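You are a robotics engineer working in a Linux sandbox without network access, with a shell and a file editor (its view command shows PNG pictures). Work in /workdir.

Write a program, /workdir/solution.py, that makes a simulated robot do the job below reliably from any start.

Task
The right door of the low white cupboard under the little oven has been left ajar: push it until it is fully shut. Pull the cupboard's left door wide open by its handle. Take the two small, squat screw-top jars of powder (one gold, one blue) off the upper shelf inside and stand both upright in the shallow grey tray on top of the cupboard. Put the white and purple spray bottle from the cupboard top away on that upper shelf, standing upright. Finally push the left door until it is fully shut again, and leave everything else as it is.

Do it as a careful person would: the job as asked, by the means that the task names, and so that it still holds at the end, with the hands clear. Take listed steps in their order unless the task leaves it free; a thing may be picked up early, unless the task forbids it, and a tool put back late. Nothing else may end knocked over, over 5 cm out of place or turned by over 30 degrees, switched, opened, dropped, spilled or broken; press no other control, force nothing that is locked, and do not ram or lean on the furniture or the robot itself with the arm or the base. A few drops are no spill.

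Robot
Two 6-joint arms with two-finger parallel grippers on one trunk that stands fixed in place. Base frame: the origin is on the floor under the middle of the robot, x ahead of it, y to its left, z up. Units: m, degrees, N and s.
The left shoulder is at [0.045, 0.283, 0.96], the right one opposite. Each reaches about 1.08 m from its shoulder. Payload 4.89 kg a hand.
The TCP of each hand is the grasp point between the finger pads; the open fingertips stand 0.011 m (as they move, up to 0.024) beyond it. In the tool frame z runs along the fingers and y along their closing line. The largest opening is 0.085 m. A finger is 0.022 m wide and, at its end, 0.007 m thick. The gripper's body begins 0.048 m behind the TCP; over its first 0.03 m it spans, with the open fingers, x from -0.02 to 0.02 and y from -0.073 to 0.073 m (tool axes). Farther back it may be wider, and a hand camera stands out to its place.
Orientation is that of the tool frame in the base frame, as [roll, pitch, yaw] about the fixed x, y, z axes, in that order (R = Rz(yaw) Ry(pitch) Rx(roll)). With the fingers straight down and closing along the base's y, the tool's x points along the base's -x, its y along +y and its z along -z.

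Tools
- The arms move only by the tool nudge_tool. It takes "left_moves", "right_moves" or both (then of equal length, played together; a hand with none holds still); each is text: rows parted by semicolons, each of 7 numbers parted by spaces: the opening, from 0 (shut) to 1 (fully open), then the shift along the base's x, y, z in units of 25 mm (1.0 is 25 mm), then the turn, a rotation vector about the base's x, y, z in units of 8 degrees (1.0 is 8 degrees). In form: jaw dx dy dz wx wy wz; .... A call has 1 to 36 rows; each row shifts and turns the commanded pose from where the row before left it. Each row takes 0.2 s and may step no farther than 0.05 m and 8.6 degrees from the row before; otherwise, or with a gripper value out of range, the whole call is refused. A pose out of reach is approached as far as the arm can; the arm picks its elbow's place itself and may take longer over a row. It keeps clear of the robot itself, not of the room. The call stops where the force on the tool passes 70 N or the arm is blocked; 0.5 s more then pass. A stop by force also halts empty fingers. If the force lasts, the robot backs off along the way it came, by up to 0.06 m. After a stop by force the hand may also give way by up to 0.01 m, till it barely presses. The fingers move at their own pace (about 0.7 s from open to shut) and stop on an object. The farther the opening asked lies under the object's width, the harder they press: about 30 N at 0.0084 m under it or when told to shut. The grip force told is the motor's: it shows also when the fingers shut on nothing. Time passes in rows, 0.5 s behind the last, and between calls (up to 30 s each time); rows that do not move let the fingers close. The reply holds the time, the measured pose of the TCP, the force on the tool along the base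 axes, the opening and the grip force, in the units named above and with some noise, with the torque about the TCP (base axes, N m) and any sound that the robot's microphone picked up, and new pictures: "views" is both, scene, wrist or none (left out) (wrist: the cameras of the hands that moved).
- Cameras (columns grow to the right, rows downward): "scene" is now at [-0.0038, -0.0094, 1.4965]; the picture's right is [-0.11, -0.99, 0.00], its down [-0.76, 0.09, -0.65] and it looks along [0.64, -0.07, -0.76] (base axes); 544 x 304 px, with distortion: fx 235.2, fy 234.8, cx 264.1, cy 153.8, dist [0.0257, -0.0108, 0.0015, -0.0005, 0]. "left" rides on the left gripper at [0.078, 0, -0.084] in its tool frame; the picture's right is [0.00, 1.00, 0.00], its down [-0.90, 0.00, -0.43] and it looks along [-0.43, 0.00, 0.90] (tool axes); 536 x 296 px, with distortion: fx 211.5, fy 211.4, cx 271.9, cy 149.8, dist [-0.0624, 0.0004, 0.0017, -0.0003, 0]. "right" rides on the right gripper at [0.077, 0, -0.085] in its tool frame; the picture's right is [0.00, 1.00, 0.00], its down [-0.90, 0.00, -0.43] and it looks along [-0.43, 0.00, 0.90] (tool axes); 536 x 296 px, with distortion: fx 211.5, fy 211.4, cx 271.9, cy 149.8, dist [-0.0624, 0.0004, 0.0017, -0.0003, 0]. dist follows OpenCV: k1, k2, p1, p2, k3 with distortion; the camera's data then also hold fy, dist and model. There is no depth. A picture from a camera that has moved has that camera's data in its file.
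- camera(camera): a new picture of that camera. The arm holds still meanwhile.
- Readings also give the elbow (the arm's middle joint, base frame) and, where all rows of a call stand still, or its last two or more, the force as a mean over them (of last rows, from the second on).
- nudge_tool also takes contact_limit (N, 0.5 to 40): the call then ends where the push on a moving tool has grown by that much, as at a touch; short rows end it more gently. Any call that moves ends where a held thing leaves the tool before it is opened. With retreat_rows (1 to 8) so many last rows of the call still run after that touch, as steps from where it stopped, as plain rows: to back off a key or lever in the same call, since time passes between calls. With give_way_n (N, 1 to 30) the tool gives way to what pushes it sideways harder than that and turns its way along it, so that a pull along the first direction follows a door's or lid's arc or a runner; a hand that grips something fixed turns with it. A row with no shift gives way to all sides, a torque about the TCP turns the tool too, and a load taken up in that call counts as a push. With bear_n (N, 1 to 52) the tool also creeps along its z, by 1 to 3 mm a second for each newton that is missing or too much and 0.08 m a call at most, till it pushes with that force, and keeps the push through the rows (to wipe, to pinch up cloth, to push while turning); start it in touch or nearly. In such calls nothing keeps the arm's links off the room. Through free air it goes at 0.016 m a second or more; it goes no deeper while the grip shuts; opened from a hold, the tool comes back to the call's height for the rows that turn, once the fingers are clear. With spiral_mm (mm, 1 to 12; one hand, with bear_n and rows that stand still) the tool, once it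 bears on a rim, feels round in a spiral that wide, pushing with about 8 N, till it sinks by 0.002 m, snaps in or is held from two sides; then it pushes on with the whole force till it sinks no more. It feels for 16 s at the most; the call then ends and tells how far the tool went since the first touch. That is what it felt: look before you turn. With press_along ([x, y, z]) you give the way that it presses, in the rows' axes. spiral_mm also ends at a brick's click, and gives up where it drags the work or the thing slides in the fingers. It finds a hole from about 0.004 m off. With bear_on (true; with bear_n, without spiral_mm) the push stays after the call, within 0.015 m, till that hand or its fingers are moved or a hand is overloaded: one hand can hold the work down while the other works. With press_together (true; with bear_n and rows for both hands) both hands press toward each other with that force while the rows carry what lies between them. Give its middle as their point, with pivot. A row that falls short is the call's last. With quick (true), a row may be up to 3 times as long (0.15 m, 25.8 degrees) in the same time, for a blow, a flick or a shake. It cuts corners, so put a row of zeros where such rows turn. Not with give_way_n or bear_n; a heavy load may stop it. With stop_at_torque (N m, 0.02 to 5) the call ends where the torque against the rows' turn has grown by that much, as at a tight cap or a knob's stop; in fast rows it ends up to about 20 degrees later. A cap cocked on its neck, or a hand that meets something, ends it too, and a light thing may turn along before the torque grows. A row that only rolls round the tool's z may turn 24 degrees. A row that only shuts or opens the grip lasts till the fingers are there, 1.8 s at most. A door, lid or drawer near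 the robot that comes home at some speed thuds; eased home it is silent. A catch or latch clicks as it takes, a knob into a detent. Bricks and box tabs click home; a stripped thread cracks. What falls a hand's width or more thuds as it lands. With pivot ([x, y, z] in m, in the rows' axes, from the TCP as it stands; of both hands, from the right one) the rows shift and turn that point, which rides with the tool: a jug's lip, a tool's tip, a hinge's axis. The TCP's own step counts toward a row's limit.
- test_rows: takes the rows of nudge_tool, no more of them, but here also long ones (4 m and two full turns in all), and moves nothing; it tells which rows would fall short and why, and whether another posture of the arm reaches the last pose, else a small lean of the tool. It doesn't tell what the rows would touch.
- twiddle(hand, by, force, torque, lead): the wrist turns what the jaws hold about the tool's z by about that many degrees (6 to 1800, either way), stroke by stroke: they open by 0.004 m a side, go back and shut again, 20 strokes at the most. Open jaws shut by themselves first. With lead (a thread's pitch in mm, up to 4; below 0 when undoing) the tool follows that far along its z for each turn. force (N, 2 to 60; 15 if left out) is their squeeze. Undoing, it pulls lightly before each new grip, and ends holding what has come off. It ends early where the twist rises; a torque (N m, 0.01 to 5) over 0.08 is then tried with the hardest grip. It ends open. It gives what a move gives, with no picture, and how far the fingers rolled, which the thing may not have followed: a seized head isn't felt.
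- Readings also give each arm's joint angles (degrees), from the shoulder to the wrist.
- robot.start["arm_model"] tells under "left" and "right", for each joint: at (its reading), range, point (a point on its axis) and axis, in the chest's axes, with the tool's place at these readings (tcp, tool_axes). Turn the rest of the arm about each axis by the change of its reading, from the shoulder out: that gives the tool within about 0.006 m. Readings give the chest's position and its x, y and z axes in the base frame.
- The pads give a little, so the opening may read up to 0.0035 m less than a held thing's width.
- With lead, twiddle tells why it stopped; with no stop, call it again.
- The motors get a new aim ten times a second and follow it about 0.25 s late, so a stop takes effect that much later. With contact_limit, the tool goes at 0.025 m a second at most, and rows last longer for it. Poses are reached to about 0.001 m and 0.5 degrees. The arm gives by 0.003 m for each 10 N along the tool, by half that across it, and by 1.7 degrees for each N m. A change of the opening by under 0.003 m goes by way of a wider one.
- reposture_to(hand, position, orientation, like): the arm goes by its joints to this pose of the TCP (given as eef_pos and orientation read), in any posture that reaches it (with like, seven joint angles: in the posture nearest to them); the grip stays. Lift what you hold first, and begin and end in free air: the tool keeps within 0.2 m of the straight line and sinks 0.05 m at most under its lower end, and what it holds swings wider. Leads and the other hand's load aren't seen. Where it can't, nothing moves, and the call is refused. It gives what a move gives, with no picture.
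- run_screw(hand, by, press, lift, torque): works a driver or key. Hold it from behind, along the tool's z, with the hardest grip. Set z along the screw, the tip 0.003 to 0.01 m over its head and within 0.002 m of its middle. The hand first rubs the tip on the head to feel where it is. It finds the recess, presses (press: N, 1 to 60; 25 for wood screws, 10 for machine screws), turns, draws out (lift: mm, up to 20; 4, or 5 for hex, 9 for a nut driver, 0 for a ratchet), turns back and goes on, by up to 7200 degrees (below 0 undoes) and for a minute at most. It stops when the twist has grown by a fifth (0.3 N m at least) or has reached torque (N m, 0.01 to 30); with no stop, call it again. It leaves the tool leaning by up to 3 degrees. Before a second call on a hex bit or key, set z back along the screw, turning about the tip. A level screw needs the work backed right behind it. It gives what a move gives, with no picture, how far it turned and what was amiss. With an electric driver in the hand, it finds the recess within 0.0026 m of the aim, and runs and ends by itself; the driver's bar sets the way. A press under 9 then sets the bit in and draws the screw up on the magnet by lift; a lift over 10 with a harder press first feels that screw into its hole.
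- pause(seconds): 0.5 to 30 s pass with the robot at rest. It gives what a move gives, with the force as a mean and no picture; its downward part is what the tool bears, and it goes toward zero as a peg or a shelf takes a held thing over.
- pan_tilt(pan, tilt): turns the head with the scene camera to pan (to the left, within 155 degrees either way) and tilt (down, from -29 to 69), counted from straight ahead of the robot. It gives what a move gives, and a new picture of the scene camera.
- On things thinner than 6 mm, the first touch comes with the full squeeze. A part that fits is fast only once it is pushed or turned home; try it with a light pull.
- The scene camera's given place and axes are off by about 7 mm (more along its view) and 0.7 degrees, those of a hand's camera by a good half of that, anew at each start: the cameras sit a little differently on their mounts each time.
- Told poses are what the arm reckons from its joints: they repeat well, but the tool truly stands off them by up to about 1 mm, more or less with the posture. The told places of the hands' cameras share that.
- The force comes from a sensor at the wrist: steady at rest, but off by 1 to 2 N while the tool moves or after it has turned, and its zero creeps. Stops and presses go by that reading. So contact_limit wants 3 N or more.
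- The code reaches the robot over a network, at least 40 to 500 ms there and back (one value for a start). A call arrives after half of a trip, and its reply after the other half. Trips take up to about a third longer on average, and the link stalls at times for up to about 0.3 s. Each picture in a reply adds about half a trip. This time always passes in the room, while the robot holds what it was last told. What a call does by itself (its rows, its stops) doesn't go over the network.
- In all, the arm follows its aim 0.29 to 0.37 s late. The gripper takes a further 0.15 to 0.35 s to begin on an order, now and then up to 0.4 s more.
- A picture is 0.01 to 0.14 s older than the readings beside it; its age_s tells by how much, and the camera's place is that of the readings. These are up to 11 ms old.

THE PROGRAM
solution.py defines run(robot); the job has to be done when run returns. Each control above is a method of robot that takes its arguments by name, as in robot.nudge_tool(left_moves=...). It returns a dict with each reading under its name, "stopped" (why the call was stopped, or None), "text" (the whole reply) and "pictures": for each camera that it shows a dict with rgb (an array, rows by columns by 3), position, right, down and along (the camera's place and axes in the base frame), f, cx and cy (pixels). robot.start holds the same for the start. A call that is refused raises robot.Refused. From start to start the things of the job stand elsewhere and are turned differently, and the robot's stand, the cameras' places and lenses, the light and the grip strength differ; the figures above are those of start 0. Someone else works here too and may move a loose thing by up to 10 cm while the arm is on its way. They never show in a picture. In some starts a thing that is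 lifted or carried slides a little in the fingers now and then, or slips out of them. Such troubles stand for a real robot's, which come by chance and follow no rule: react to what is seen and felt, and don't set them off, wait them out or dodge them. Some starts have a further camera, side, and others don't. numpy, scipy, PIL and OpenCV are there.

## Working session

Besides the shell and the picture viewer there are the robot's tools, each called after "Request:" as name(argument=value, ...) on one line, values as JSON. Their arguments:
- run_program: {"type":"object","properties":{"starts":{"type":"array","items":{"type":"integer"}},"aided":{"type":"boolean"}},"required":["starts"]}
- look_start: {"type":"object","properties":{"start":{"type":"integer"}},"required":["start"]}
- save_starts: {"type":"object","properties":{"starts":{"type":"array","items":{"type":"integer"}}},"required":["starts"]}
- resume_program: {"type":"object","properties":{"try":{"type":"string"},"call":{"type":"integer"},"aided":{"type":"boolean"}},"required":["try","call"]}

Start 0 reads:
time_s: 0.0
left_eef_pos: [0.5094, 0.2345, 1.0522]
left_orientation: [-179.9, 0.0, 180.0]
left_ft_force: [0.0, 0.0, 0.0]
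left_moment: [0.0, 0.0, 0.0]
left_gripper_width: 0.0852
left_finger_force: 0.0
left_joint angles: [6.4, -1.9, 0.0, 105.3, 103.4, 90.0, 6.4]
left_elbow: [0.0449, 0.4151, 1.3851]
right_eef_pos: [0.6321, -0.2382, 1.0757]
right_orientation: [-179.9, 0.1, -180.0]
right_ft_force: [0.0, 0.0, 0.0]
right_moment: [0.0, 0.0, 0.0]
right_gripper_width: 0.0852
right_finger_force: 0.0
right_joint angles: [4.8, 13.2, 0.0, 85.0, 98.2, 90.1, 4.8]
right_elbow: [0.1562, -0.4051, 1.374]
chest position: [-0.0001, 0.0001, 0.9601]
chest axes: [[1.0, -0.0002, 0.0], [0.0002, 1.0, 0.0], [0.0, 0.0, 1.0]]
head pan, tilt: [-6.5, 49.6]
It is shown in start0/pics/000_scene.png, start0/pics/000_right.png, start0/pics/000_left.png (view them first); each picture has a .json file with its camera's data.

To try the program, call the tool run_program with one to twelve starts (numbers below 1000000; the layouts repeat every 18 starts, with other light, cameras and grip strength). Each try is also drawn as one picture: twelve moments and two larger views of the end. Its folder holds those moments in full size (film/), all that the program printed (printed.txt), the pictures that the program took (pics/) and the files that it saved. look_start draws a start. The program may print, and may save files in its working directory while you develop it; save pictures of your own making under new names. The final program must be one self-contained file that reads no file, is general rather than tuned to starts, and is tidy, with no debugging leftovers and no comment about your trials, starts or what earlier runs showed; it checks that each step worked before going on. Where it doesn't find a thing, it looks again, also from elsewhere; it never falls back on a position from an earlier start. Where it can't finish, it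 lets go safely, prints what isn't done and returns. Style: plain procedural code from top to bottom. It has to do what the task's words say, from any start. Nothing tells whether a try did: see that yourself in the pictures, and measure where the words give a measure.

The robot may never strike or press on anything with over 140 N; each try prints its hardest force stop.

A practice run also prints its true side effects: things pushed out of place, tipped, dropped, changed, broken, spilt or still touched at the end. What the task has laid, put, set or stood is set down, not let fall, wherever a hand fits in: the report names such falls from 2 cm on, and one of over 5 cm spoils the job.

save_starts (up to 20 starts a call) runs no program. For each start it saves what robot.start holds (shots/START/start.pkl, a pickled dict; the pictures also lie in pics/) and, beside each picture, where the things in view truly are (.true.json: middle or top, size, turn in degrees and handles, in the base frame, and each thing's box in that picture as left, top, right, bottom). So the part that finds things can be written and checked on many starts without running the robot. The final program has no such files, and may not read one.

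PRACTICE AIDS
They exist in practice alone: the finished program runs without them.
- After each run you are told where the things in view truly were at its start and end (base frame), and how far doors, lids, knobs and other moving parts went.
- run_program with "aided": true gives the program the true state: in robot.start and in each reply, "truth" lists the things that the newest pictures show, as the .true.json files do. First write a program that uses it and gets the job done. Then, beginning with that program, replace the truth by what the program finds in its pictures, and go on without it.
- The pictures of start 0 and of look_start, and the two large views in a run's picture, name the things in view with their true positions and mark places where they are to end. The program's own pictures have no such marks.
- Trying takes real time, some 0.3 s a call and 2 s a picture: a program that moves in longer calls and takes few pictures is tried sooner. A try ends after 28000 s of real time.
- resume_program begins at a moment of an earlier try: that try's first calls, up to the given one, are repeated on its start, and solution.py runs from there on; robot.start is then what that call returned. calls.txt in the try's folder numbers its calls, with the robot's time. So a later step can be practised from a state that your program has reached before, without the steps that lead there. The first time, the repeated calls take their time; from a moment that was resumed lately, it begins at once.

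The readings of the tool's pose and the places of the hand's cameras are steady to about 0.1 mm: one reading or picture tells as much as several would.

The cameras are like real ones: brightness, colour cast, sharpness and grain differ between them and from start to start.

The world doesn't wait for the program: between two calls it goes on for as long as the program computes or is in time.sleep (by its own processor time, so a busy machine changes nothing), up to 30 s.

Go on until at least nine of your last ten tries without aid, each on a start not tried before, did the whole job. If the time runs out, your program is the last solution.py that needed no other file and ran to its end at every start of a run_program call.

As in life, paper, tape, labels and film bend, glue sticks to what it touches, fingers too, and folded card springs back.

```bash
cd /workdir; ls -laR . | head -50; cat start0/pics/*.json; nproc; free -g; python3 -V; pip list 2>/dev/null
```

```text
.:
total 16
drwxr-xr-x  4 agent agent 4096 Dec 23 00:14 .
drwxr-xr-x 22 root  root  4096 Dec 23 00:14 ..
drwxr-xr-x  2 agent agent 4096 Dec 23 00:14 pics
drwxr-xr-x  3 agent agent 4096 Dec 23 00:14 start0

./pics:
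total 8
drwxr-xr-x 2 agent agent 4096 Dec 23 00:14 .
drwxr-xr-x 4 agent agent 4096 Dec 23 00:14 ..

./start0:
total 12
drwxr-xr-x 3 agent agent 4096 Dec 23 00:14 .
drwxr-xr-x 4 agent agent 4096 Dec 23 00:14 ..
drwxr-xr-x 2 agent agent 4096 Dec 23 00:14 pics

./start0/pics:
total 656
drwxr-xr-x 2 agent agent   4096 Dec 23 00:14 .
drwxr-xr-x 3 agent agent   4096 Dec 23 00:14 ..
-rw-r--r-- 1 agent agent    272 Jan  1  1970 000_left.json
-rw-r--r-- 1 agent agent 206160 Jan  1  1970 000_left.png
-rw-r--r-- 1 agent agent    277 Jan  1  1970 000_right.json
-rw-r--r-- 1 agent agent 215746 Jan  1  1970 000_right.png
-rw-r--r-- 1 agent agent    280 Jan  1  1970 000_scene.json
-rw-r--r-- 1 agent agent 222777 Jan  1  1970 000_scene.png
{"position": [0.4303, 0.2342, 1.1363], "right": [0.0016, 1.0, -0.0006], "down": [0.9028, -0.0012, 0.43], "along": [0.43, -0.0012, -0.9028], "f": 211.5, "cx": 271.9, "cy": 149.8, "fy": 211.4, "dist": [-0.0624, 0.0004, 0.0017, -0.0003, 0], "model": "radial", "age_s": 0.027}{"position": [0.5549, -0.2384, 1.1603], "right": [0.0022, 1.0, -0.0006], "down": [0.9025, -0.0016, 0.4306], "along": [0.4306, -0.0014, -0.9025], "f": 211.5, "cx": 271.9, "cy": 149.8, "fy": 211.4, "dist": [-0.0624, 0.0004, 0.0017, -0.0003, 0], "model": "radial", "age_s": 0.017}{"position": [-0.0038, -0.0094, 1.4965], "right": [-0.1134, -0.9935, 0.0], "down": [-0.7562, 0.0863, -0.6486], "along": [0.6444, -0.0736, -0.7611], "f": 235.2, "cx": 264.1, "cy": 153.8, "fy": 234.8, "dist": [0.0257, -0.0108, 0.0015, -0.0005, 0], "model": "radial", "age_s": 0.036}2
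               total        used        free      shared  buff/cache   available
Mem:               3           0           3           0           0           3
Swap:              0           0           0
Python 3.13.15
```

View /workdir/start0/pics/000_scene.png

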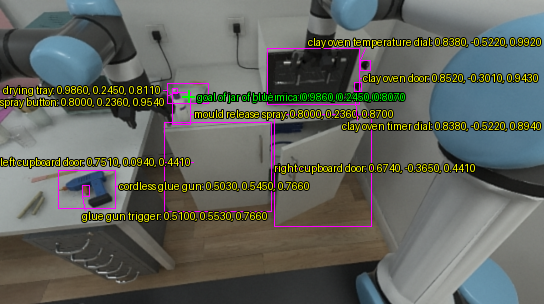

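View /workdir/start0/pics/000_right.png

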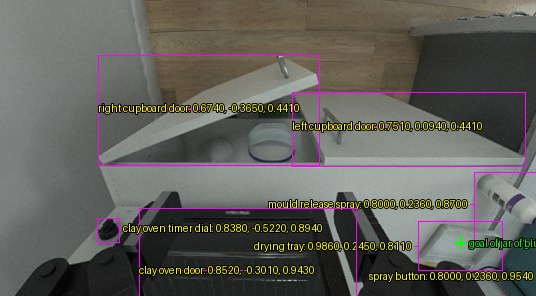

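View /workdir/start0/pics/000_left.png

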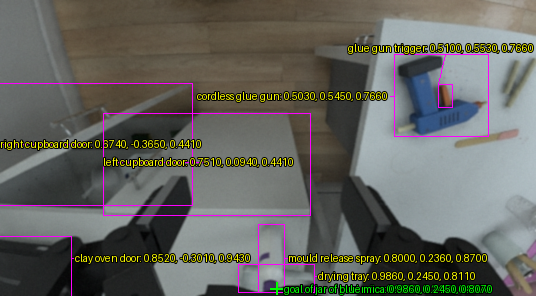

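Request:
save_starts(starts=[0,1,2,3,4,5,6,7,8,9,10,11,12,13,14,15,16,17])

```text
shots/0: start.pkl, pics/000_scene.true.json, pics/000_right.true.json, pics/000_left.true.json
shots/1: start.pkl, pics/000_scene.true.json, pics/000_right.true.json, pics/000_left.true.json, pics/000_side.true.json
shots/2: start.pkl, pics/000_scene.true.json, pics/000_right.true.json, pics/000_left.true.json, pics/000_side.true.json
shots/3: start.pkl, pics/000_scene.true.json, pics/000_right.true.json, pics/000_left.true.json, pics/000_side.true.json
shots/4: start.pkl, pics/000_scene.true.json, pics/000_right.true.json, pics/000_left.true.json, pics/000_side.true.json
shots/5: start.pkl, pics/000_scene.true.json, pics/000_right.true.json, pics/000_left.true.json
shots/6: start.pkl, pics/000_scene.true.json, pics/000_right.true.json, pics/000_left.true.json, pics/000_side.true.json
shots/7: start.pkl, pics/000_scene.true.json, pics/000_right.true.json, pics/000_left.true.json, pics/000_side.true.json
shots/8: start.pkl, pics/000_scene.true.json, pics/000_right.true.json, pics/000_left.true.json, pics/000_side.true.json
shots/9: start.pkl, pics/000_scene.true.json, pics/000_right.true.json, pics/000_left.true.json, pics/000_side.true.json
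shots/10: start.pkl, pics/000_scene.true.json, pics/000_right.true.json, pics/000_left.true.json
shots/11: start.pkl, pics/000_scene.true.json, pics/000_right.true.json, pics/000_left.true.json
shots/12: start.pkl, pics/000_scene.true.json, pics/000_right.true.json, pics/000_left.true.json, pics/000_side.true.json
shots/13: start.pkl, pics/000_scene.true.json, pics/000_right.true.json, pics/000_left.true.json, pics/000_side.true.json
shots/14: start.pkl, pics/000_scene.true.json, pics/000_right.true.json, pics/000_left.true.json, pics/000_side.true.json
shots/15: start.pkl, pics/000_scene.true.json, pics/000_right.true.json, pics/000_left.true.json, pics/000_side.true.json
shots/16: start.pkl, pics/000_scene.true.json, pics/000_right.true.json, pics/000_left.true.json, pics/000_side.true.json
shots/17: start.pkl, pics/000_scene.true.json, pics/000_right.true.json, pics/000_left.true.json, pics/000_side.true.json
```

Request:
look_start(start=1)

```text
time_s: 0.0
left_eef_pos: [0.534, 0.4238, 1.1192]
left_orientation: [180.0, 0.0, 179.9]
left_ft_force: [0.0, 0.0, 0.0]
left_moment: [0.0, 0.0, 0.0]
left_gripper_width: 0.0853
left_finger_force: 0.1
left_joint angles: [-16.9, -5.0, 0.0, 98.2, 93.3, 90.0, -16.9]
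left_elbow: [0.0268, 0.403, 1.383]
right_eef_pos: [0.5552, -0.0761, 1.0365]
right_orientation: [-180.0, 0.0, -180.0]
right_ft_force: [0.0, 0.0, 0.0]
right_moment: [0.0, 0.0, 0.0]
right_gripper_width: 0.0853
right_finger_force: 0.2
right_joint angles: [21.9, 14.6, 0.0, 89.1, 103.7, 90.0, 21.9]
right_elbow: [0.156, -0.3738, 1.3709]
chest position: [-0.0002, 0.0001, 0.96]
chest axes: [[1.0, -0.0002, 0.0], [0.0002, 1.0, 0.0], [0.0, 0.0, 1.0]]
head pan, tilt: [-8.4, 44.6]
pictures: runs/002_start1/pics/000_scene.png, runs/002_start1/pics/000_right.png, runs/002_start1/pics/000_left.png, runs/002_start1/pics/000_side.png
```

```bash
cd /workdir; ls shots/0 shots/0/pics; cat shots/0/pics/000_scene.true.json; echo; cat shots/1/pics/000_side.true.json; echo;  cat shots/1/pics/000_side.json; python3 -c "
import pickle
d=pickle.load(open('shots/1/start.pkl','rb'))
for k,v in d.items():
    if k=='pictures':
        for c,p in v.items(): print(c,{a:(b if a!='rgb' else b.shape) for a,b in p.items()})
    else: print(k,repr(v))
"; python3 -c "
import numpy,scipy,cv2,PIL;print(numpy.__version__,scipy.__version__,cv2.__version__,PIL.__version__)
import importlib
for m in ['torch','sklearn','matplotlib','mujoco','numba','skimage']:
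    try: importlib.import_module(m); print(m,'ok')
    except Exception as e: print(m,'no')
"; which gcc g++ cc
```

```text
shots/0:
pics
start.pkl

shots/0/pics:
000_left.json
000_left.png
000_left.true.json
000_right.json
000_right.png
000_right.true.json
000_scene.json
000_scene.png
000_scene.true.json
{"time_s": 0.0, "things": [{"name": "right cupboard door", "centre": [0.674, -0.365, 0.441], "handles": [[0.569, -0.214, 0.67]], "moves": "turns", "axis": [0.0, 0.0, 1.0], "pivot": [0.742, -0.579, 0.44], "now": 20.0, "shut_open": [0.0, 108.0], "box": [274, 114, 371, 226]}, {"name": "left cupboard door", "centre": [0.751, 0.094, 0.441], "handles": [[0.704, -0.084, 0.67]], "moves": "turns", "axis": [0.0, 0.0, -1.0], "pivot": [0.742, 0.318, 0.44], "now": 0.0, "shut_open": [0.0, 108.0], "box": [164, 122, 271, 211]}, {"name": "drying tray", "centre": [0.986, 0.245, 0.811], "size": [0.18, 0.11, 0.022], "yaw": -103.0, "tilt": 0, "foot_top_z": [0.8, 0.822], "box": [167, 83, 208, 103]}, {"name": "mould release spray", "centre": [0.8, 0.236, 0.87], "size": [0.044, 0.044, 0.14], "yaw": 46.0, "tilt": 0, "foot_top_z": [0.8, 0.94], "box": [172, 92, 190, 124]}, {"name": "clay oven door", "centre": [0.852, -0.301, 0.943], "handles": [[0.808, -0.298, 1.038]], "moves": "turns", "axis": [0.0, -1.0, 0.0], "pivot": [0.852, -0.34, 0.822], "now": -0.0, "shut_open": [0.0, 88.0], "box": [267, 48, 359, 104]}, {"name": "spray button", "centre": [0.8, 0.236, 0.954], "handles": [[0.8, 0.236, 0.961]], "moves": "slides", "axis": [0.0, 0.0, -1.0], "now": -0.0, "shut_open": [0.0, 0.007], "box": [172, 88, 177, 93]}, {"name": "clay oven temperature dial", "centre": [0.838, -0.522, 0.992], "handles": [[0.839, -0.522, 0.992]], "moves": "turns", "axis": [1.0, 0.0, 0.0], "pivot": [0.848, -0.522, 0.992], "now":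 0.0, "shut_open": [0.0, 270.0], "box": [360, 60, 370, 70]}, {"name": "clay oven timer dial", "centre": [0.838, -0.522, 0.894], "handles": [[0.839, -0.522, 0.894]], "moves": "turns", "axis": [1.0, 0.0, 0.0], "pivot": [0.848, -0.522, 0.894], "now": 0.0, "shut_open": [0.0, 270.0], "box": [354, 82, 361, 91]}, {"name": "cordless glue gun", "centre": [0.503, 0.545, 0.766], "size": [0.178, 0.136, 0.032], "yaw": -70.0, "tilt": 0, "foot_top_z": [0.75, 0.782], "box": [58, 170, 115, 208]}, {"name": "glue gun trigger", "centre": [0.51, 0.553, 0.766], "handles": [[0.499, 0.551, 0.766]], "moves": "turns", "axis": [0.0, 0.0, 1.0], "pivot": [0.53, 0.564, 0.765], "now": -0.0, "shut_open": [0.0, 20.0], "box": [82, 185, 89, 196]}]}
{"time_s": 0.0, "things": [{"name": "right cupboard door", "centre": [0.724, -0.215, 0.441], "handles": [[0.619, -0.064, 0.67]], "moves": "turns", "axis": [0.0, 0.0, 1.0], "pivot": [0.792, -0.429, 0.44], "now": 20.0, "shut_open": [0.0, 108.0], "box": [449, 172, 611, 439]}, {"name": "left cupboard door", "centre": [0.801, 0.244, 0.441], "handles": [[0.754, 0.066, 0.67]], "moves": "turns", "axis": [0.0, 0.0, -1.0], "pivot": [0.792, 0.468, 0.44], "now": 0.0, "shut_open": [0.0, 108.0], "box": [216, 238, 425, 467]}, {"name": "drying tray", "centre": [1.118, 0.31, 0.811], "size": [0.18, 0.11, 0.022], "yaw": 22.0, "tilt": 0, "foot_top_z": [0.8, 0.822], "box": [195, 143, 276, 217]}, {"name": "mould release spray", "centre": [0.948, 0.235, 0.87], "size": [0.044, 0.044, 0.14], "yaw": 173.0, "tilt": 0, "foot_top_z": [0.8, 0.94], "box": [273, 173, 304, 235]}, {"name": "top cupboard shelf", "top": [1.049, 0.02, 0.449], "size": [0.856, 0.444], "yaw": -90.0}, {"name": "clay oven door", "centre": [0.902, -0.152, 0.943], "handles": [[0.858, -0.148, 1.038]], "moves": "turns", "axis":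 [0.0, -1.0, 0.0], "pivot": [0.902, -0.19, 0.822], "now": -0.0, "shut_open": [0.0, 88.0], "box": [395, 46, 571, 201]}, {"name": "cordless glue gun", "centre": [0.553, 0.695, 0.766], "size": [0.178, 0.136, 0.032], "yaw": -70.0, "tilt": 0, "foot_top_z": [0.75, 0.782], "box": [44, 482, 109, 542]}, {"name": "clay oven temperature dial", "centre": [0.888, -0.372, 0.992], "handles": [[0.889, -0.372, 0.992]], "moves": "turns", "axis": [1.0, 0.0, 0.0], "pivot": [0.898, -0.372, 0.992], "now": 0.0, "shut_open": [0.0, 270.0]}]}
{"position": [0.1168, 0.4058, 1.7768], "right": [-0.4509, -0.8926, 0.0], "down": [-0.7462, 0.377, -0.5487], "along": [0.4898, -0.2474, -0.836], "f": 642.4, "cx": 408.0, "cy": 304.0, "age_s": 0.095}stopped None
text 'time_s: 0.0\nleft_eef_pos: [0.534, 0.4238, 1.1192]\nleft_orientation: [180.0, 0.0, 179.9]\nleft_ft_force: [0.0, 0.0, 0.0]\nleft_moment: [0.0, 0.0, 0.0]\nleft_gripper_width: 0.0853\nleft_finger_force: 0.1\nleft_joint angles: [-16.9, -5.0, 0.0, 98.2, 93.3, 90.0, -16.9]\nleft_elbow: [0.0268, 0.403, 1.383]\nright_eef_pos: [0.5552, -0.0761, 1.0365]\nright_orientation: [-180.0, 0.0, -180.0]\nright_ft_force: [0.0, 0.0, 0.0]\nright_moment: [0.0, 0.0, 0.0]\nright_gripper_width: 0.0853\nright_finger_force: 0.2\nright_joint angles: [21.9, 14.6, 0.0, 89.1, 103.7, 90.0, 21.9]\nright_elbow: [0.156, -0.3738, 1.3709]\nchest position: [-0.0002, 0.0001, 0.96]\nchest axes: [[1.0, -0.0002, 0.0], [0.0002, 1.0, 0.0], [0.0, 0.0, 1.0]]\nhead pan, tilt: [-8.4, 44.6]'
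time_s 0.0
left_eef_pos [0.534, 0.4238, 1.1192]
left_orientation [180.0, 0.0, 179.9]
left_ft_force [0.0, 0.0, 0.0]
left_moment [0.0, 0.0, 0.0]
left_gripper_width 0.0853
left_finger_force 0.1
left_joint angles [-16.9, -5.0, 0.0, 98.2, 93.3, 90.0, -16.9]
left_elbow [0.0268, 0.403, 1.383]
right_eef_pos [0.5552, -0.0761, 1.0365]
right_orientation [-180.0, 0.0, -180.0]
right_ft_force [0.0, 0.0, 0.0]
right_moment [0.0, 0.0, 0.0]
right_gripper_width 0.0853
right_finger_force 0.2
right_joint angles [21.9, 14.6, 0.0, 89.1, 103.7, 90.0, 21.9]
right_elbow [0.156, -0.3738, 1.3709]
chest position [-0.0002, 0.0001, 0.96]
chest axes [[1.0, -0.0002, 0.0], [0.0002, 1.0, 0.0], [0.0, 0.0, 1.0]]
head pan, tilt [-8.4, 44.6]
scene {'position': array([ 5.0000e-04, -1.2800e-02,  1.5039e+00]), 'right': array([-0.1466, -0.9892,  0.    ]), 'down': array([-0.6943,  0.1029, -0.7123]), 'along': array([ 0.7046, -0.1044, -0.7019]), 'f': 254.4, 'cx': 264.1, 'cy': 153.8, 'fy': 254.0, 'dist': array([ 0.0257, -0.0108,  0.0015, -0.0005,  0.    ]), 'model': 'radial', 'age_s': 0.02, 'rgb': (304, 544, 3)}
right {'position': array([ 0.479 , -0.0764,  1.1205]), 'right': array([2.0e-04, 1.0e+00, 1.4e-03]), 'down': array([ 9.022e-01, -8.000e-04,  4.314e-01]), 'along': array([ 0.4314,  0.0012, -0.9022]), 'f': 211.5, 'cx': 271.9, 'cy': 149.8, 'fy': 211.4, 'dist': array([-0.0624,  0.0004,  0.0017, -0.0003,  0.    ]), 'model': 'radial', 'age_s': 0.024, 'rgb': (296, 536, 3)}
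left {'position': array([0.4585, 0.4239, 1.2041]), 'right': array([1.e-03, 1.e+00, 5.e-04]), 'down': array([ 0.902 , -0.0011,  0.4317]), 'along': array([ 0.4317, -0.    , -0.902 ]), 'f': 211.5, 'cx': 271.9, 'cy': 149.8, 'fy': 211.4, 'dist': array([-0.0624,  0.0004,  0.0017, -0.0003,  0.    ]), 'model': 'radial', 'age_s': 0.022, 'rgb': (296, 536, 3)}
side {'position': array([0.1168, 0.4058, 1.7768]), 'right': array([-0.4509, -0.8926,  0.    ]), 'down': array([-0.7462,  0.377 , -0.5487]), 'along': array([ 0.4898, -0.2474, -0.836 ]), 'f': 642.4, 'cx': 408.0, 'cy': 304.0, 'age_s': 0.095, 'rgb': (608, 816, 3)}
arm_model {'left': {'at': [-16.89, -4.95, 0.0, 98.2, 93.26, 90.01, -16.93], 'range': [[-170.0, 170.0], [-95.0, 112.0], [0.0, 0.0], [2.0, 164.0], [-66.0, 273.0], [-170.0, 170.0], [-175.0, 175.0]], 'point': [[0.06, 0.42, 0.0], [0.1001, 0.288, 0.0], [0.1001, 0.288, 0.0], [0.0269, 0.4026, 0.4234], [0.4014, 0.5163, 0.4012], [0.4383, 0.3948, 0.4012], [0.534, 0.4239, 0.3012]], 'axis': [[0.0, 0.0, -1.0], [-0.2905, 0.9569, 0.0], [0.0, 0.0, 0.0], [-0.2905, 0.9569, 0.0], [0.2905, -0.9569, 0.0], [0.9569, 0.2905, 0.0001], [-0.0001, -0.0002, 1.0]], 'slides': [False, False, False, False, False, False, False], 'tcp': [0.534, 0.4239, 0.1592], 'tool_axes': [[-1.0, 0.0008, -0.0001], [0.0008, 1.0, 0.0002], [0.0001, 0.0002, -1.0]]}, 'right': {'at': [21.92, 14.56, 0.0, 89.13, 103.7, 89.96, 21.91], 'range': [[-170.0, 170.0], [-95.0, 112.0], [0.0, 0.0], [2.0, 164.0], [-66.0, 273.0], [-170.0, 170.0], [-175.0, 175.0]], 'point': [[0.06, -0.42, 0.0], [0.0085, -0.292, 0.0], [0.0085, -0.292, 0.0], [0.1565, -0.3736, 0.4113], [0.5099, -0.2315, 0.3185], [0.4625, -0.1136, 0.3185], [0.5552, -0.0762, 0.2185]], 'axis': [[0.0, 0.0, 1.0], [-0.3733, 0.9277, 0.0], [0.0, 0.0, 0.0], [-0.3733, 0.9277, 0.0], [0.3733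, -0.9277, 0.0], [-0.9277, -0.3733, -0.0001], [-0.0002, 0.0007, -1.0]], 'slides': [False, False, False, False, False, False, False], 'tcp': [0.5552, -0.0761, 0.0765], 'tool_axes': [[-1.0, -0.0001, 0.0002], [-0.0001, 1.0, 0.0007], [-0.0002, 0.0007, -1.0]]}}
2.3.5 1.16.1 4.12.0 12.3.0
torch no
sklearn no
matplotlib no
mujoco ok
numba no
skimage nowhich: no gcc in (/usr/local/sbin:/usr/local/bin:/usr/sbin:/usr/bin:/sbin:/bin)
which: no g++ in (/usr/local/sbin:/usr/local/bin:/usr/sbin:/usr/bin:/sbin:/bin)
which: no cc in (/usr/local/sbin:/usr/local/bin:/usr/sbin:/usr/bin:/sbin:/bin)
```

```bash
cd /workdir; cat > tab.py <<'E'
import json,glob,pickle,sys
for s in sorted(int(p.split('/')[1]) for p in glob.glob('shots/*')):
    T={}
    for f in glob.glob(f'shots/{s}/pics/*.true.json'):
        for t in json.load(open(f))['things']: T[t['name']]=t
    d=pickle.load(open(f'shots/{s}/start.pkl','rb'))
    print('==',s,d['left_eef_pos'],d['right_eef_pos'],d['head pan, tilt'],d['pictures']['scene']['f'],d['pictures']['scene']['position'],d['chest position'],d['pictures']['left']['f'])
    for n,t in T.items():
        if 'oven' in n and 'door' not in n or 'trigger' in n: continue
        print('   ',n,{k:v for k,v in t.items() if k in('centre','handles','pivot','now','yaw','size','top')})
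E
python3 tab.py
```

```text
== 0 [0.5094, 0.2345, 1.0522] [0.6321, -0.2382, 1.0757] [-6.5, 49.6] 235.2 [-0.0038 -0.0094  1.4965] [-0.0001, 0.0001, 0.9601] 211.5
    right cupboard door {'centre': [0.674, -0.365, 0.441], 'handles': [[0.569, -0.214, 0.67]], 'pivot': [0.742, -0.579, 0.44], 'now': 20.0}
    left cupboard door {'centre': [0.751, 0.094, 0.441], 'handles': [[0.704, -0.084, 0.67]], 'pivot': [0.742, 0.318, 0.44], 'now': 0.0}
    drying tray {'centre': [0.986, 0.245, 0.811], 'size': [0.18, 0.11, 0.022], 'yaw': -103.0}
    mould release spray {'centre': [0.8, 0.236, 0.87], 'size': [0.044, 0.044, 0.14], 'yaw': 46.0}
    clay oven door {'centre': [0.852, -0.301, 0.943], 'handles': [[0.808, -0.298, 1.038]], 'pivot': [0.852, -0.34, 0.822], 'now': -0.0}
    spray button {'centre': [0.8, 0.236, 0.954], 'handles': [[0.8, 0.236, 0.961]], 'now': -0.0}
    cordless glue gun {'centre': [0.503, 0.545, 0.766], 'size': [0.178, 0.136, 0.032], 'yaw': -70.0}
== 1 [0.534, 0.4238, 1.1192] [0.5552, -0.0761, 1.0365] [-8.4, 44.6] 254.4 [ 5.0000e-04 -1.2800e-02  1.5039e+00] [-0.0002, 0.0001, 0.96] 211.5
    right cupboard door {'centre': [0.724, -0.215, 0.441], 'handles': [[0.619, -0.064, 0.67]], 'pivot': [0.792, -0.429, 0.44], 'now': 20.0}
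    left cupboard door {'centre': [0.801, 0.244, 0.441], 'handles': [[0.754, 0.066, 0.67]], 'pivot': [0.792, 0.468, 0.44], 'now': 0.0}
    drying tray {'centre': [1.118, 0.31, 0.811], 'size': [0.18, 0.11, 0.022], 'yaw': 22.0}
    mould release spray {'centre': [0.948, 0.235, 0.87], 'size': [0.044, 0.044, 0.14], 'yaw': 173.0}
    top cupboard shelf {'top': [1.049, 0.02, 0.449], 'size': [0.856, 0.444], 'yaw': -90.0}
    clay oven door {'centre': [0.902, -0.152, 0.943], 'handles': [[0.858, -0.148, 1.038]], 'pivot': [0.902, -0.19, 0.822], 'now': -0.0}
    cordless glue gun {'centre': [0.553, 0.695, 0.766], 'size': [0.178, 0.136, 0.032], 'yaw': -70.0}
== 2 [0.3662, 0.5158, 1.0618] [0.4723, 0.0412, 1.1246] [44.9, 40.3] 193.2 [-0.0216  0.0643  1.5106] [0.0001, -0.0002, 0.9599] 211.5
    right cupboard door {'centre': [0.805, 0.502, 0.441], 'handles': [[0.624, 0.534, 0.67]], 'pivot': [1.004, 0.399, 0.44], 'now': 20.0}
    left cupboard door {'centre': [0.535, 0.881, 0.441], 'handles': [[0.627, 0.722, 0.67]], 'pivot': [0.37, 1.033, 0.44], 'now': 0.0}
    drying tray {'centre': [0.671, 0.947, 0.811], 'size': [0.18, 0.11, 0.022], 'yaw': 101.0}
    mould release spray {'centre': [0.589, 1.082, 0.87], 'size': [0.044, 0.044, 0.14], 'yaw': 176.0}
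== 3 [0.6128, -0.057, 0.9974] [0.4276, -0.5445, 1.0858] [-23.7, 54.5] 193.3 [-0.0151 -0.0311  1.4896] [0.0001, -0.0, 0.96] 211.5
    right cupboard door {'centre': [0.723, -0.715, 0.441], 'handles': [[0.619, -0.564, 0.67]], 'pivot': [0.792, -0.929, 0.44], 'now': 20.0}
    left cupboard door {'centre': [0.801, -0.256, 0.441], 'handles': [[0.754, -0.434, 0.67]], 'pivot': [0.792, -0.032, 0.44], 'now': 0.0}
    drying tray {'centre': [1.112, -0.326, 0.811], 'size': [0.18, 0.11, 0.022], 'yaw': -1.0}
    mould release spray {'centre': [0.987, -0.066, 0.87], 'size': [0.044, 0.044, 0.14], 'yaw': 45.0}
    top cupboard shelf {'top': [1.049, -0.48, 0.449], 'size': [0.856, 0.444], 'yaw': -90.0}
    cordless glue gun {'centre': [0.553, 0.195, 0.766], 'size': [0.178, 0.136, 0.032], 'yaw': -70.0}
    spray button {'centre': [0.987, -0.066, 0.954], 'handles': [[0.987, -0.066, 0.961]], 'now': -0.0}
== 4 [0.6189, 0.5132, 1.0246] [0.5955, -0.0672, 1.0362] [20.4, 50.6] 220.7 [-0.0095  0.0285  1.495 ] [-0.0, -0.0001, 0.9601] 211.5
    right cupboard door {'centre': [0.724, -0.115, 0.441], 'handles': [[0.619, 0.036, 0.67]], 'pivot': [0.792, -0.329, 0.44], 'now': 20.0}
    left cupboard door {'centre': [0.801, 0.344, 0.441], 'handles': [[0.754, 0.166, 0.67]], 'pivot': [0.792, 0.568, 0.44], 'now': 0.0}
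    drying tray {'centre': [0.927, 0.237, 0.811], 'size': [0.18, 0.11, 0.022], 'yaw': -48.0}
    mould release spray {'centre': [0.973, 0.448, 0.87], 'size': [0.044, 0.044, 0.14], 'yaw': 159.0}
    top cupboard shelf {'top': [1.049, 0.12, 0.449], 'size': [0.856, 0.444], 'yaw': -90.0}
    clay oven door {'centre': [0.902, -0.052, 0.943], 'handles': [[0.858, -0.048, 1.038]], 'pivot': [0.902, -0.09, 0.822], 'now': -0.0}
    spray button {'centre': [0.973, 0.448, 0.954], 'handles': [[0.973, 0.448, 0.961]], 'now': -0.0}
    cordless glue gun {'centre': [0.553, 0.795, 0.766], 'size': [0.178, 0.136, 0.032], 'yaw': -70.0}
== 5 [0.573, 0.549, 1.0131] [0.5585, -0.0475, 1.0393] [18.8, 48.4] 220.4 [-0.0066  0.027   1.4982] [-0.0, -0.0001, 0.9599] 211.5
    right cupboard door {'centre': [0.624, -0.115, 0.441], 'handles': [[0.519, 0.036, 0.67]], 'pivot': [0.692, -0.329, 0.44], 'now': 20.0}
    left cupboard door {'centre': [0.701, 0.344, 0.441], 'handles': [[0.654, 0.166, 0.67]], 'pivot': [0.692, 0.568, 0.44], 'now': 0.0}
    drying tray {'centre': [0.969, 0.361, 0.811], 'size': [0.18, 0.11, 0.022], 'yaw': -106.0}
    mould release spray {'centre': [0.913, 0.517, 0.87], 'size': [0.044, 0.044, 0.14], 'yaw': 103.0}
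    top cupboard shelf {'top': [0.949, 0.12, 0.449], 'size': [0.856, 0.444], 'yaw': -90.0}
    clay oven door {'centre': [0.802, -0.051, 0.943], 'handles': [[0.758, -0.048, 1.038]], 'pivot': [0.802, -0.09, 0.822], 'now': -0.0}
    cordless glue gun {'centre': [0.453, 0.795, 0.766], 'size': [0.178, 0.136, 0.032], 'yaw': -70.0}
== 6 [0.5368, 0.3012, 1.1149] [0.6162, -0.2291, 1.0357] [-8.2, 55.5] 233.5 [-0.0106 -0.0108  1.4883] [-0.0, 0.0001, 0.96] 211.5
    right cupboard door {'centre': [0.724, -0.315, 0.441], 'handles': [[0.619, -0.164, 0.67]], 'pivot': [0.792, -0.529, 0.44], 'now': 20.0}
    left cupboard door {'centre': [0.801, 0.144, 0.441], 'handles': [[0.754, -0.034, 0.67]], 'pivot': [0.792, 0.368, 0.44], 'now': 0.0}
    drying tray {'centre': [1.059, 0.16, 0.811], 'size': [0.18, 0.11, 0.022], 'yaw': -57.0}
    mould release spray {'centre': [0.884, 0.2, 0.87], 'size': [0.044, 0.044, 0.14], 'yaw': 52.0}
    top cupboard shelf {'top': [1.049, -0.08, 0.449], 'size': [0.856, 0.444], 'yaw': -90.0}
    clay oven door {'centre': [0.902, -0.252, 0.943], 'handles': [[0.858, -0.248, 1.038]], 'pivot': [0.902, -0.29, 0.822], 'now': -0.0}
    spray button {'centre': [0.884, 0.2, 0.954], 'handles': [[0.884, 0.2, 0.961]], 'now': -0.0}
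== 7 [0.6907, 0.3329, 1.0662] [0.551, -0.1027, 1.0907] [-21.6, 59.0] 206.4 [-0.0191 -0.0265  1.4837] [0.0, 0.0001, 0.96] 211.5
    right cupboard door {'centre': [0.724, -0.315, 0.441], 'handles': [[0.619, -0.164, 0.67]], 'pivot': [0.792, -0.529, 0.44], 'now': 20.0}
    left cupboard door {'centre': [0.801, 0.144, 0.441], 'handles': [[0.754, -0.034, 0.67]], 'pivot': [0.792, 0.368, 0.44], 'now': 0.0}
    drying tray {'centre': [0.941, 0.194, 0.811], 'size': [0.18, 0.11, 0.022], 'yaw': 164.0}
    mould release spray {'centre': [0.953, 0.312, 0.87], 'size': [0.044, 0.044, 0.14], 'yaw': -109.0}
    top cupboard shelf {'top': [1.049, -0.08, 0.449], 'size': [0.856, 0.444], 'yaw': -90.0}
    spray button {'centre': [0.953, 0.312, 0.954], 'handles': [[0.953, 0.312, 0.961]], 'now': -0.0}
    cordless glue gun {'centre': [0.553, 0.595, 0.766], 'size': [0.178, 0.136, 0.032], 'yaw': -70.0}
    clay oven door {'centre': [0.902, -0.252, 0.943], 'handles': [[0.858, -0.248, 1.038]], 'pivot': [0.902, -0.29, 0.822], 'now': -0.0}
    degasser vent valve {'centre': [0.994, 0.617, 1.046], 'handles': [[0.987, 0.616, 1.046]], 'pivot': [1.01, 0.619, 1.046], 'now': 90.0}
== 8 [0.6789, 0.378, 1.0717] [0.5619, -0.2469, 1.092] [-12.9, 49.7] 229.4 [-0.0055 -0.0184  1.4963] [-0.0, -0.0003, 0.96] 211.5
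    right cupboard door {'centre': [0.624, -0.365, 0.441], 'handles': [[0.519, -0.214, 0.67]], 'pivot': [0.692, -0.579, 0.44], 'now': 20.0}
    left cupboard door {'centre': [0.701, 0.094, 0.441], 'handles': [[0.654, -0.084, 0.67]], 'pivot': [0.692, 0.318, 0.44], 'now': 0.0}
    drying tray {'centre': [0.905, 0.032, 0.811], 'size': [0.18, 0.11, 0.022], 'yaw': -36.0}
    mould release spray {'centre': [0.783, 0.189, 0.87], 'size': [0.044, 0.044, 0.14], 'yaw': 129.0}
    spray button {'centre': [0.783, 0.189, 0.954], 'handles': [[0.783, 0.189, 0.961]], 'now': -0.0}
    clay oven door {'centre': [0.802, -0.301, 0.943], 'handles': [[0.758, -0.298, 1.038]], 'pivot': [0.802, -0.34, 0.822], 'now': -0.0}
    degasser vent valve {'centre': [0.894, 0.568, 1.046], 'handles': [[0.887, 0.566, 1.046]], 'pivot': [0.91, 0.569, 1.046], 'now': 90.0}
    degasser door {'centre': [0.898, 0.657, 0.889], 'handles': [[0.855, 0.763, 0.889]], 'pivot': [0.898, 0.522, 0.784], 'now': 0.0}
    cordless glue gun {'centre': [0.453, 0.545, 0.766], 'size': [0.178, 0.136, 0.032], 'yaw': -70.0}
    degasser pump key {'centre': [0.908, 0.741, 1.052], 'handles': [[0.906, 0.741, 1.052]], 'now': -0.0}
== 9 [0.6105, 0.4068, 1.0495] [0.6044, -0.1238, 1.0284] [-16.1, 54.4] 251.7 [-0.0115 -0.0215  1.4898] [-0.0, 0.0, 0.9601] 211.5
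    right cupboard door {'centre': [0.724, -0.315, 0.441], 'handles': [[0.619, -0.164, 0.67]], 'pivot': [0.792, -0.529, 0.44], 'now': 20.0}
    left cupboard door {'centre': [0.801, 0.144, 0.441], 'handles': [[0.754, -0.034, 0.67]], 'pivot': [0.792, 0.368, 0.44], 'now': 0.0}
    drying tray {'centre': [1.08, 0.201, 0.811], 'size': [0.18, 0.11, 0.022], 'yaw': 158.0}
    mould release spray {'centre': [0.851, 0.316, 0.87], 'size': [0.044, 0.044, 0.14], 'yaw': 82.0}
    top cupboard shelf {'top': [1.049, -0.08, 0.449], 'size': [0.856, 0.444], 'yaw': -90.0}
    spray button {'centre': [0.851, 0.316, 0.954], 'handles': [[0.851, 0.316, 0.961]], 'now': -0.0}
    clay oven door {'centre': [0.902, -0.252, 0.943], 'handles': [[0.858, -0.248, 1.038]], 'pivot': [0.902, -0.29, 0.822], 'now': -0.0}
    cordless glue gun {'centre': [0.553, 0.595, 0.766], 'size': [0.178, 0.136, 0.032], 'yaw': -70.0}
== 10 [0.6455, 0.0272, 0.9913] [0.4594, -0.4609, 1.0509] [4.8, 50.3] 252.1 [-0.0044  0.0068  1.4954] [-0.0001, 0.0002, 0.96] 211.5
    right cupboard door {'centre': [0.773, -0.565, 0.441], 'handles': [[0.669, -0.414, 0.67]], 'pivot': [0.842, -0.779, 0.44], 'now': 20.0}
    left cupboard door {'centre': [0.851, -0.106, 0.441], 'handles': [[0.804, -0.284, 0.67]], 'pivot': [0.842, 0.118, 0.44], 'now': 0.0}
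    drying tray {'centre': [1.04, -0.209, 0.811], 'size': [0.18, 0.11, 0.022], 'yaw': -67.0}
    mould release spray {'centre': [1.088, 0.006, 0.87], 'size': [0.044, 0.044, 0.14], 'yaw': 35.0}
    top cupboard shelf {'top': [1.099, -0.33, 0.449], 'size': [0.856, 0.444], 'yaw': -90.0}
    cordless glue gun {'centre': [0.603, 0.345, 0.766], 'size': [0.178, 0.136, 0.032], 'yaw': -70.0}
== 11 [0.6342, 0.2997, 1.0598] [0.5655, -0.2236, 1.0607] [-20.3, 53.4] 258.3 [-0.0124 -0.0273  1.491 ] [0.0001, -0.0, 0.9601] 211.5
    right cupboard door {'centre': [0.624, -0.365, 0.441], 'handles': [[0.519, -0.214, 0.67]], 'pivot': [0.692, -0.579, 0.44], 'now': 20.0}
    left cupboard door {'centre': [0.701, 0.094, 0.441], 'handles': [[0.654, -0.084, 0.67]], 'pivot': [0.692, 0.318, 0.44], 'now': 0.0}
    drying tray {'centre': [0.822, 0.098, 0.811], 'size': [0.18, 0.11, 0.022], 'yaw': -14.0}
    mould release spray {'centre': [0.753, 0.247, 0.87], 'size': [0.044, 0.044, 0.14], 'yaw': 177.0}
    spray button {'centre': [0.753, 0.247, 0.954], 'handles': [[0.753, 0.247, 0.961]], 'now': -0.0}
    clay oven door {'centre': [0.802, -0.301, 0.943], 'handles': [[0.758, -0.298, 1.038]], 'pivot': [0.802, -0.34, 0.822], 'now': -0.0}
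    cordless glue gun {'centre': [0.453, 0.545, 0.766], 'size': [0.178, 0.136, 0.032], 'yaw': -70.0}
== 12 [0.5778, 0.1725, 1.0754] [0.6737, -0.2903, 1.0321] [-22.4, 53.7] 200.6 [-0.0137 -0.0298  1.4907] [0.0001, -0.0001, 0.9601] 211.5
    right cupboard door {'centre': [0.574, -0.465, 0.441], 'handles': [[0.469, -0.314, 0.67]], 'pivot': [0.642, -0.679, 0.44], 'now': 20.0}
    left cupboard door {'centre': [0.651, -0.006, 0.441], 'handles': [[0.604, -0.184, 0.67]], 'pivot': [0.642, 0.218, 0.44], 'now': 0.0}
    drying tray {'centre': [0.736, 0.04, 0.811], 'size': [0.18, 0.11, 0.022], 'yaw': 19.0}
    mould release spray {'centre': [0.693, 0.197, 0.87], 'size': [0.044, 0.044, 0.14], 'yaw': 15.0}
    clay oven door {'centre': [0.752, -0.401, 0.943], 'handles': [[0.708, -0.398, 1.038]], 'pivot': [0.752, -0.44, 0.822], 'now': -0.0}
    spray button {'centre': [0.693, 0.197, 0.954], 'handles': [[0.693, 0.197, 0.961]], 'now': -0.0}
    degasser vent valve {'centre': [0.844, 0.468, 1.046], 'handles': [[0.837, 0.466, 1.046]], 'pivot': [0.86, 0.469, 1.046], 'now': 90.0}
    cordless glue gun {'centre': [0.403, 0.445, 0.766], 'size': [0.178, 0.136, 0.032], 'yaw': -70.0}
== 13 [0.5724, 0.3707, 1.0274] [0.5675, -0.1735, 1.0237] [-15.0, 52.7] 207.4 [-0.0094 -0.0205  1.492 ] [-0.0002, -0.0, 0.96] 211.5
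    right cupboard door {'centre': [0.674, -0.315, 0.441], 'handles': [[0.569, -0.164, 0.67]], 'pivot': [0.742, -0.529, 0.44], 'now': 20.0}
    left cupboard door {'centre': [0.751, 0.144, 0.441], 'handles': [[0.704, -0.034, 0.67]], 'pivot': [0.742, 0.368, 0.44], 'now': 0.0}
    drying tray {'centre': [1.059, 0.256, 0.811], 'size': [0.18, 0.11, 0.022], 'yaw': 167.0}
    mould release spray {'centre': [0.827, 0.253, 0.87], 'size': [0.044, 0.044, 0.14], 'yaw': 96.0}
    top cupboard shelf {'top': [0.999, -0.08, 0.449], 'size': [0.856, 0.444], 'yaw': -90.0}
    spray button {'centre': [0.827, 0.253, 0.954], 'handles': [[0.827, 0.253, 0.961]], 'now': -0.0}
    clay oven door {'centre': [0.852, -0.251, 0.943], 'handles': [[0.808, -0.248, 1.038]], 'pivot': [0.852, -0.29, 0.822], 'now': -0.0}
    cordless glue gun {'centre': [0.503, 0.595, 0.766], 'size': [0.178, 0.136, 0.032], 'yaw': -70.0}
    degasser vent valve {'centre': [0.944, 0.618, 1.046], 'handles': [[0.937, 0.616, 1.046]], 'pivot': [0.96, 0.619, 1.046], 'now': 90.0}
== 14 [0.6444, 0.293, 1.0603] [0.5304, -0.181, 1.1176] [-0.3, 46.2] 236.5 [ 1.0000e-04 -4.0000e-04  1.5016e+00] [0.0, 0.0, 0.9601] 211.5
    right cupboard door {'centre': [0.724, -0.315, 0.441], 'handles': [[0.619, -0.164, 0.67]], 'pivot': [0.792, -0.529, 0.44], 'now': 20.0}
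    left cupboard door {'centre': [0.801, 0.144, 0.441], 'handles': [[0.754, -0.034, 0.67]], 'pivot': [0.792, 0.368, 0.44], 'now': 0.0}
    drying tray {'centre': [1.015, 0.139, 0.811], 'size': [0.18, 0.11, 0.022], 'yaw': -132.0}
    mould release spray {'centre': [0.839, 0.291, 0.87], 'size': [0.044, 0.044, 0.14], 'yaw': 127.0}
    top cupboard shelf {'top': [1.049, -0.08, 0.449], 'size': [0.856, 0.444], 'yaw': -90.0}
    spray button {'centre': [0.839, 0.291, 0.954], 'handles': [[0.839, 0.291, 0.961]], 'now': -0.0}
    clay oven door {'centre': [0.902, -0.252, 0.943], 'handles': [[0.858, -0.248, 1.038]], 'pivot': [0.902, -0.29, 0.822], 'now': -0.0}
    cordless glue gun {'centre': [0.553, 0.595, 0.766], 'size': [0.178, 0.136, 0.032], 'yaw': -70.0}
== 15 [0.5953, 0.4566, 1.0609] [0.5474, -0.1201, 1.0685] [-2.6, 39.4] 225.4 [ 0.0056 -0.0042  1.5121] [-0.0002, 0.0, 0.9602] 211.5
    right cupboard door {'centre': [0.774, -0.165, 0.441], 'handles': [[0.669, -0.014, 0.67]], 'pivot': [0.842, -0.379, 0.44], 'now': 20.0}
    left cupboard door {'centre': [0.851, 0.294, 0.441], 'handles': [[0.804, 0.116, 0.67]], 'pivot': [0.842, 0.518, 0.44], 'now': 0.0}
    drying tray {'centre': [1.051, 0.241, 0.811], 'size': [0.18, 0.11, 0.022], 'yaw': 29.0}
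    mould release spray {'centre': [1.113, 0.405, 0.87], 'size': [0.044, 0.044, 0.14], 'yaw': 69.0}
    top cupboard shelf {'top': [1.099, 0.07, 0.449], 'size': [0.856, 0.444], 'yaw': -90.0}
    cordless glue gun {'centre': [0.603, 0.745, 0.766], 'size': [0.178, 0.136, 0.032], 'yaw': -70.0}
    clay oven door {'centre': [0.952, -0.102, 0.943], 'handles': [[0.908, -0.098, 1.038]], 'pivot': [0.952, -0.14, 0.822], 'now': -0.0}
== 16 [0.6688, 0.2174, 1.0518] [0.6254, -0.3408, 1.0437] [-19.0, 56.6] 214.5 [-0.0152 -0.0244  1.4867] [0.0001, -0.0002, 0.9601] 211.5
    right cupboard door {'centre': [0.624, -0.415, 0.441], 'handles': [[0.519, -0.264, 0.67]], 'pivot': [0.692, -0.629, 0.44], 'now': 20.0}
    left cupboard door {'centre': [0.701, 0.044, 0.441], 'handles': [[0.654, -0.134, 0.67]], 'pivot': [0.692, 0.268, 0.44], 'now': 0.0}
    drying tray {'centre': [1.042, 0.046, 0.811], 'size': [0.18, 0.11, 0.022], 'yaw': -102.0}
    mould release spray {'centre': [0.776, 0.222, 0.87], 'size': [0.044, 0.044, 0.14], 'yaw': 15.0}
    spray button {'centre': [0.776, 0.222, 0.954], 'handles': [[0.776, 0.222, 0.961]], 'now': -0.0}
    clay oven door {'centre': [0.802, -0.351, 0.943], 'handles': [[0.758, -0.348, 1.038]], 'pivot': [0.802, -0.39, 0.822], 'now': -0.0}
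    degasser vent valve {'centre': [0.894, 0.518, 1.046], 'handles': [[0.887, 0.516, 1.046]], 'pivot': [0.91, 0.519, 1.046], 'now': 90.0}
    cordless glue gun {'centre': [0.453, 0.495, 0.766], 'size': [0.178, 0.136, 0.032], 'yaw': -70.0}
== 17 [0.6092, 0.4221, 1.0863] [0.6179, -0.1783, 1.0614] [-0.6, 55.2] 232.4 [-9.5000e-03 -9.0000e-04  1.4886e+00] [-0.0001, -0.0001, 0.9601] 211.5
    right cupboard door {'centre': [0.674, -0.315, 0.441], 'handles': [[0.569, -0.164, 0.67]], 'pivot': [0.742, -0.529, 0.44], 'now': 20.0}
    left cupboard door {'centre': [0.751, 0.144, 0.441], 'handles': [[0.704, -0.034, 0.67]], 'pivot': [0.742, 0.368, 0.44], 'now': 0.0}
    drying tray {'centre': [0.999, 0.059, 0.811], 'size': [0.18, 0.11, 0.022], 'yaw': -174.0}
    mould release spray {'centre': [0.821, 0.23, 0.87], 'size': [0.044, 0.044, 0.14], 'yaw': -13.0}
    clay oven door {'centre': [0.852, -0.251, 0.943], 'handles': [[0.808, -0.248, 1.038]], 'pivot': [0.852, -0.29, 0.822], 'now': -0.0}
    spray button {'centre': [0.821, 0.23, 0.954], 'handles': [[0.821, 0.23, 0.961]], 'now': -0.0}
    cordless glue gun {'centre': [0.503, 0.595, 0.766], 'size': [0.178, 0.136, 0.032], 'yaw': -70.0}
    degasser vent valve {'centre': [0.944, 0.618, 1.046], 'handles': [[0.937, 0.616, 1.046]], 'pivot': [0.96, 0.619, 1.046], 'now': 90.0}
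```

```bash
cd /workdir; cat > mont.py <<'E'
import sys
from PIL import Image
out=sys.argv[1]; cols=int(sys.argv[2]); sc=float(sys.argv[3]); fs=sys.argv[4:]
ims=[Image.open(f).convert('RGB') for f in fs]
ims=[i.resize((int(i.width*sc),int(i.height*sc)),Image.LANCZOS) for i in ims]
w=max(i.width for i in ims);h=max(i.height for i in ims)
M=Image.new('RGB',(w*cols,h*((len(ims)+cols-1)//cols)))
for k,i in enumerate(ims): M.paste(i,(k%cols*w,k//cols*h))
M.save(out)
E
mkdir -p v; python3 mont.py v/a.png 3 1 shots/{0,1,2,3,4,5,6,7,8,9,10,11}/pics/000_scene.png; python3 mont.py v/b.png 2 1 shots/{1,2,3,4}/pics/000_side.png
```

```text
(no output)
```

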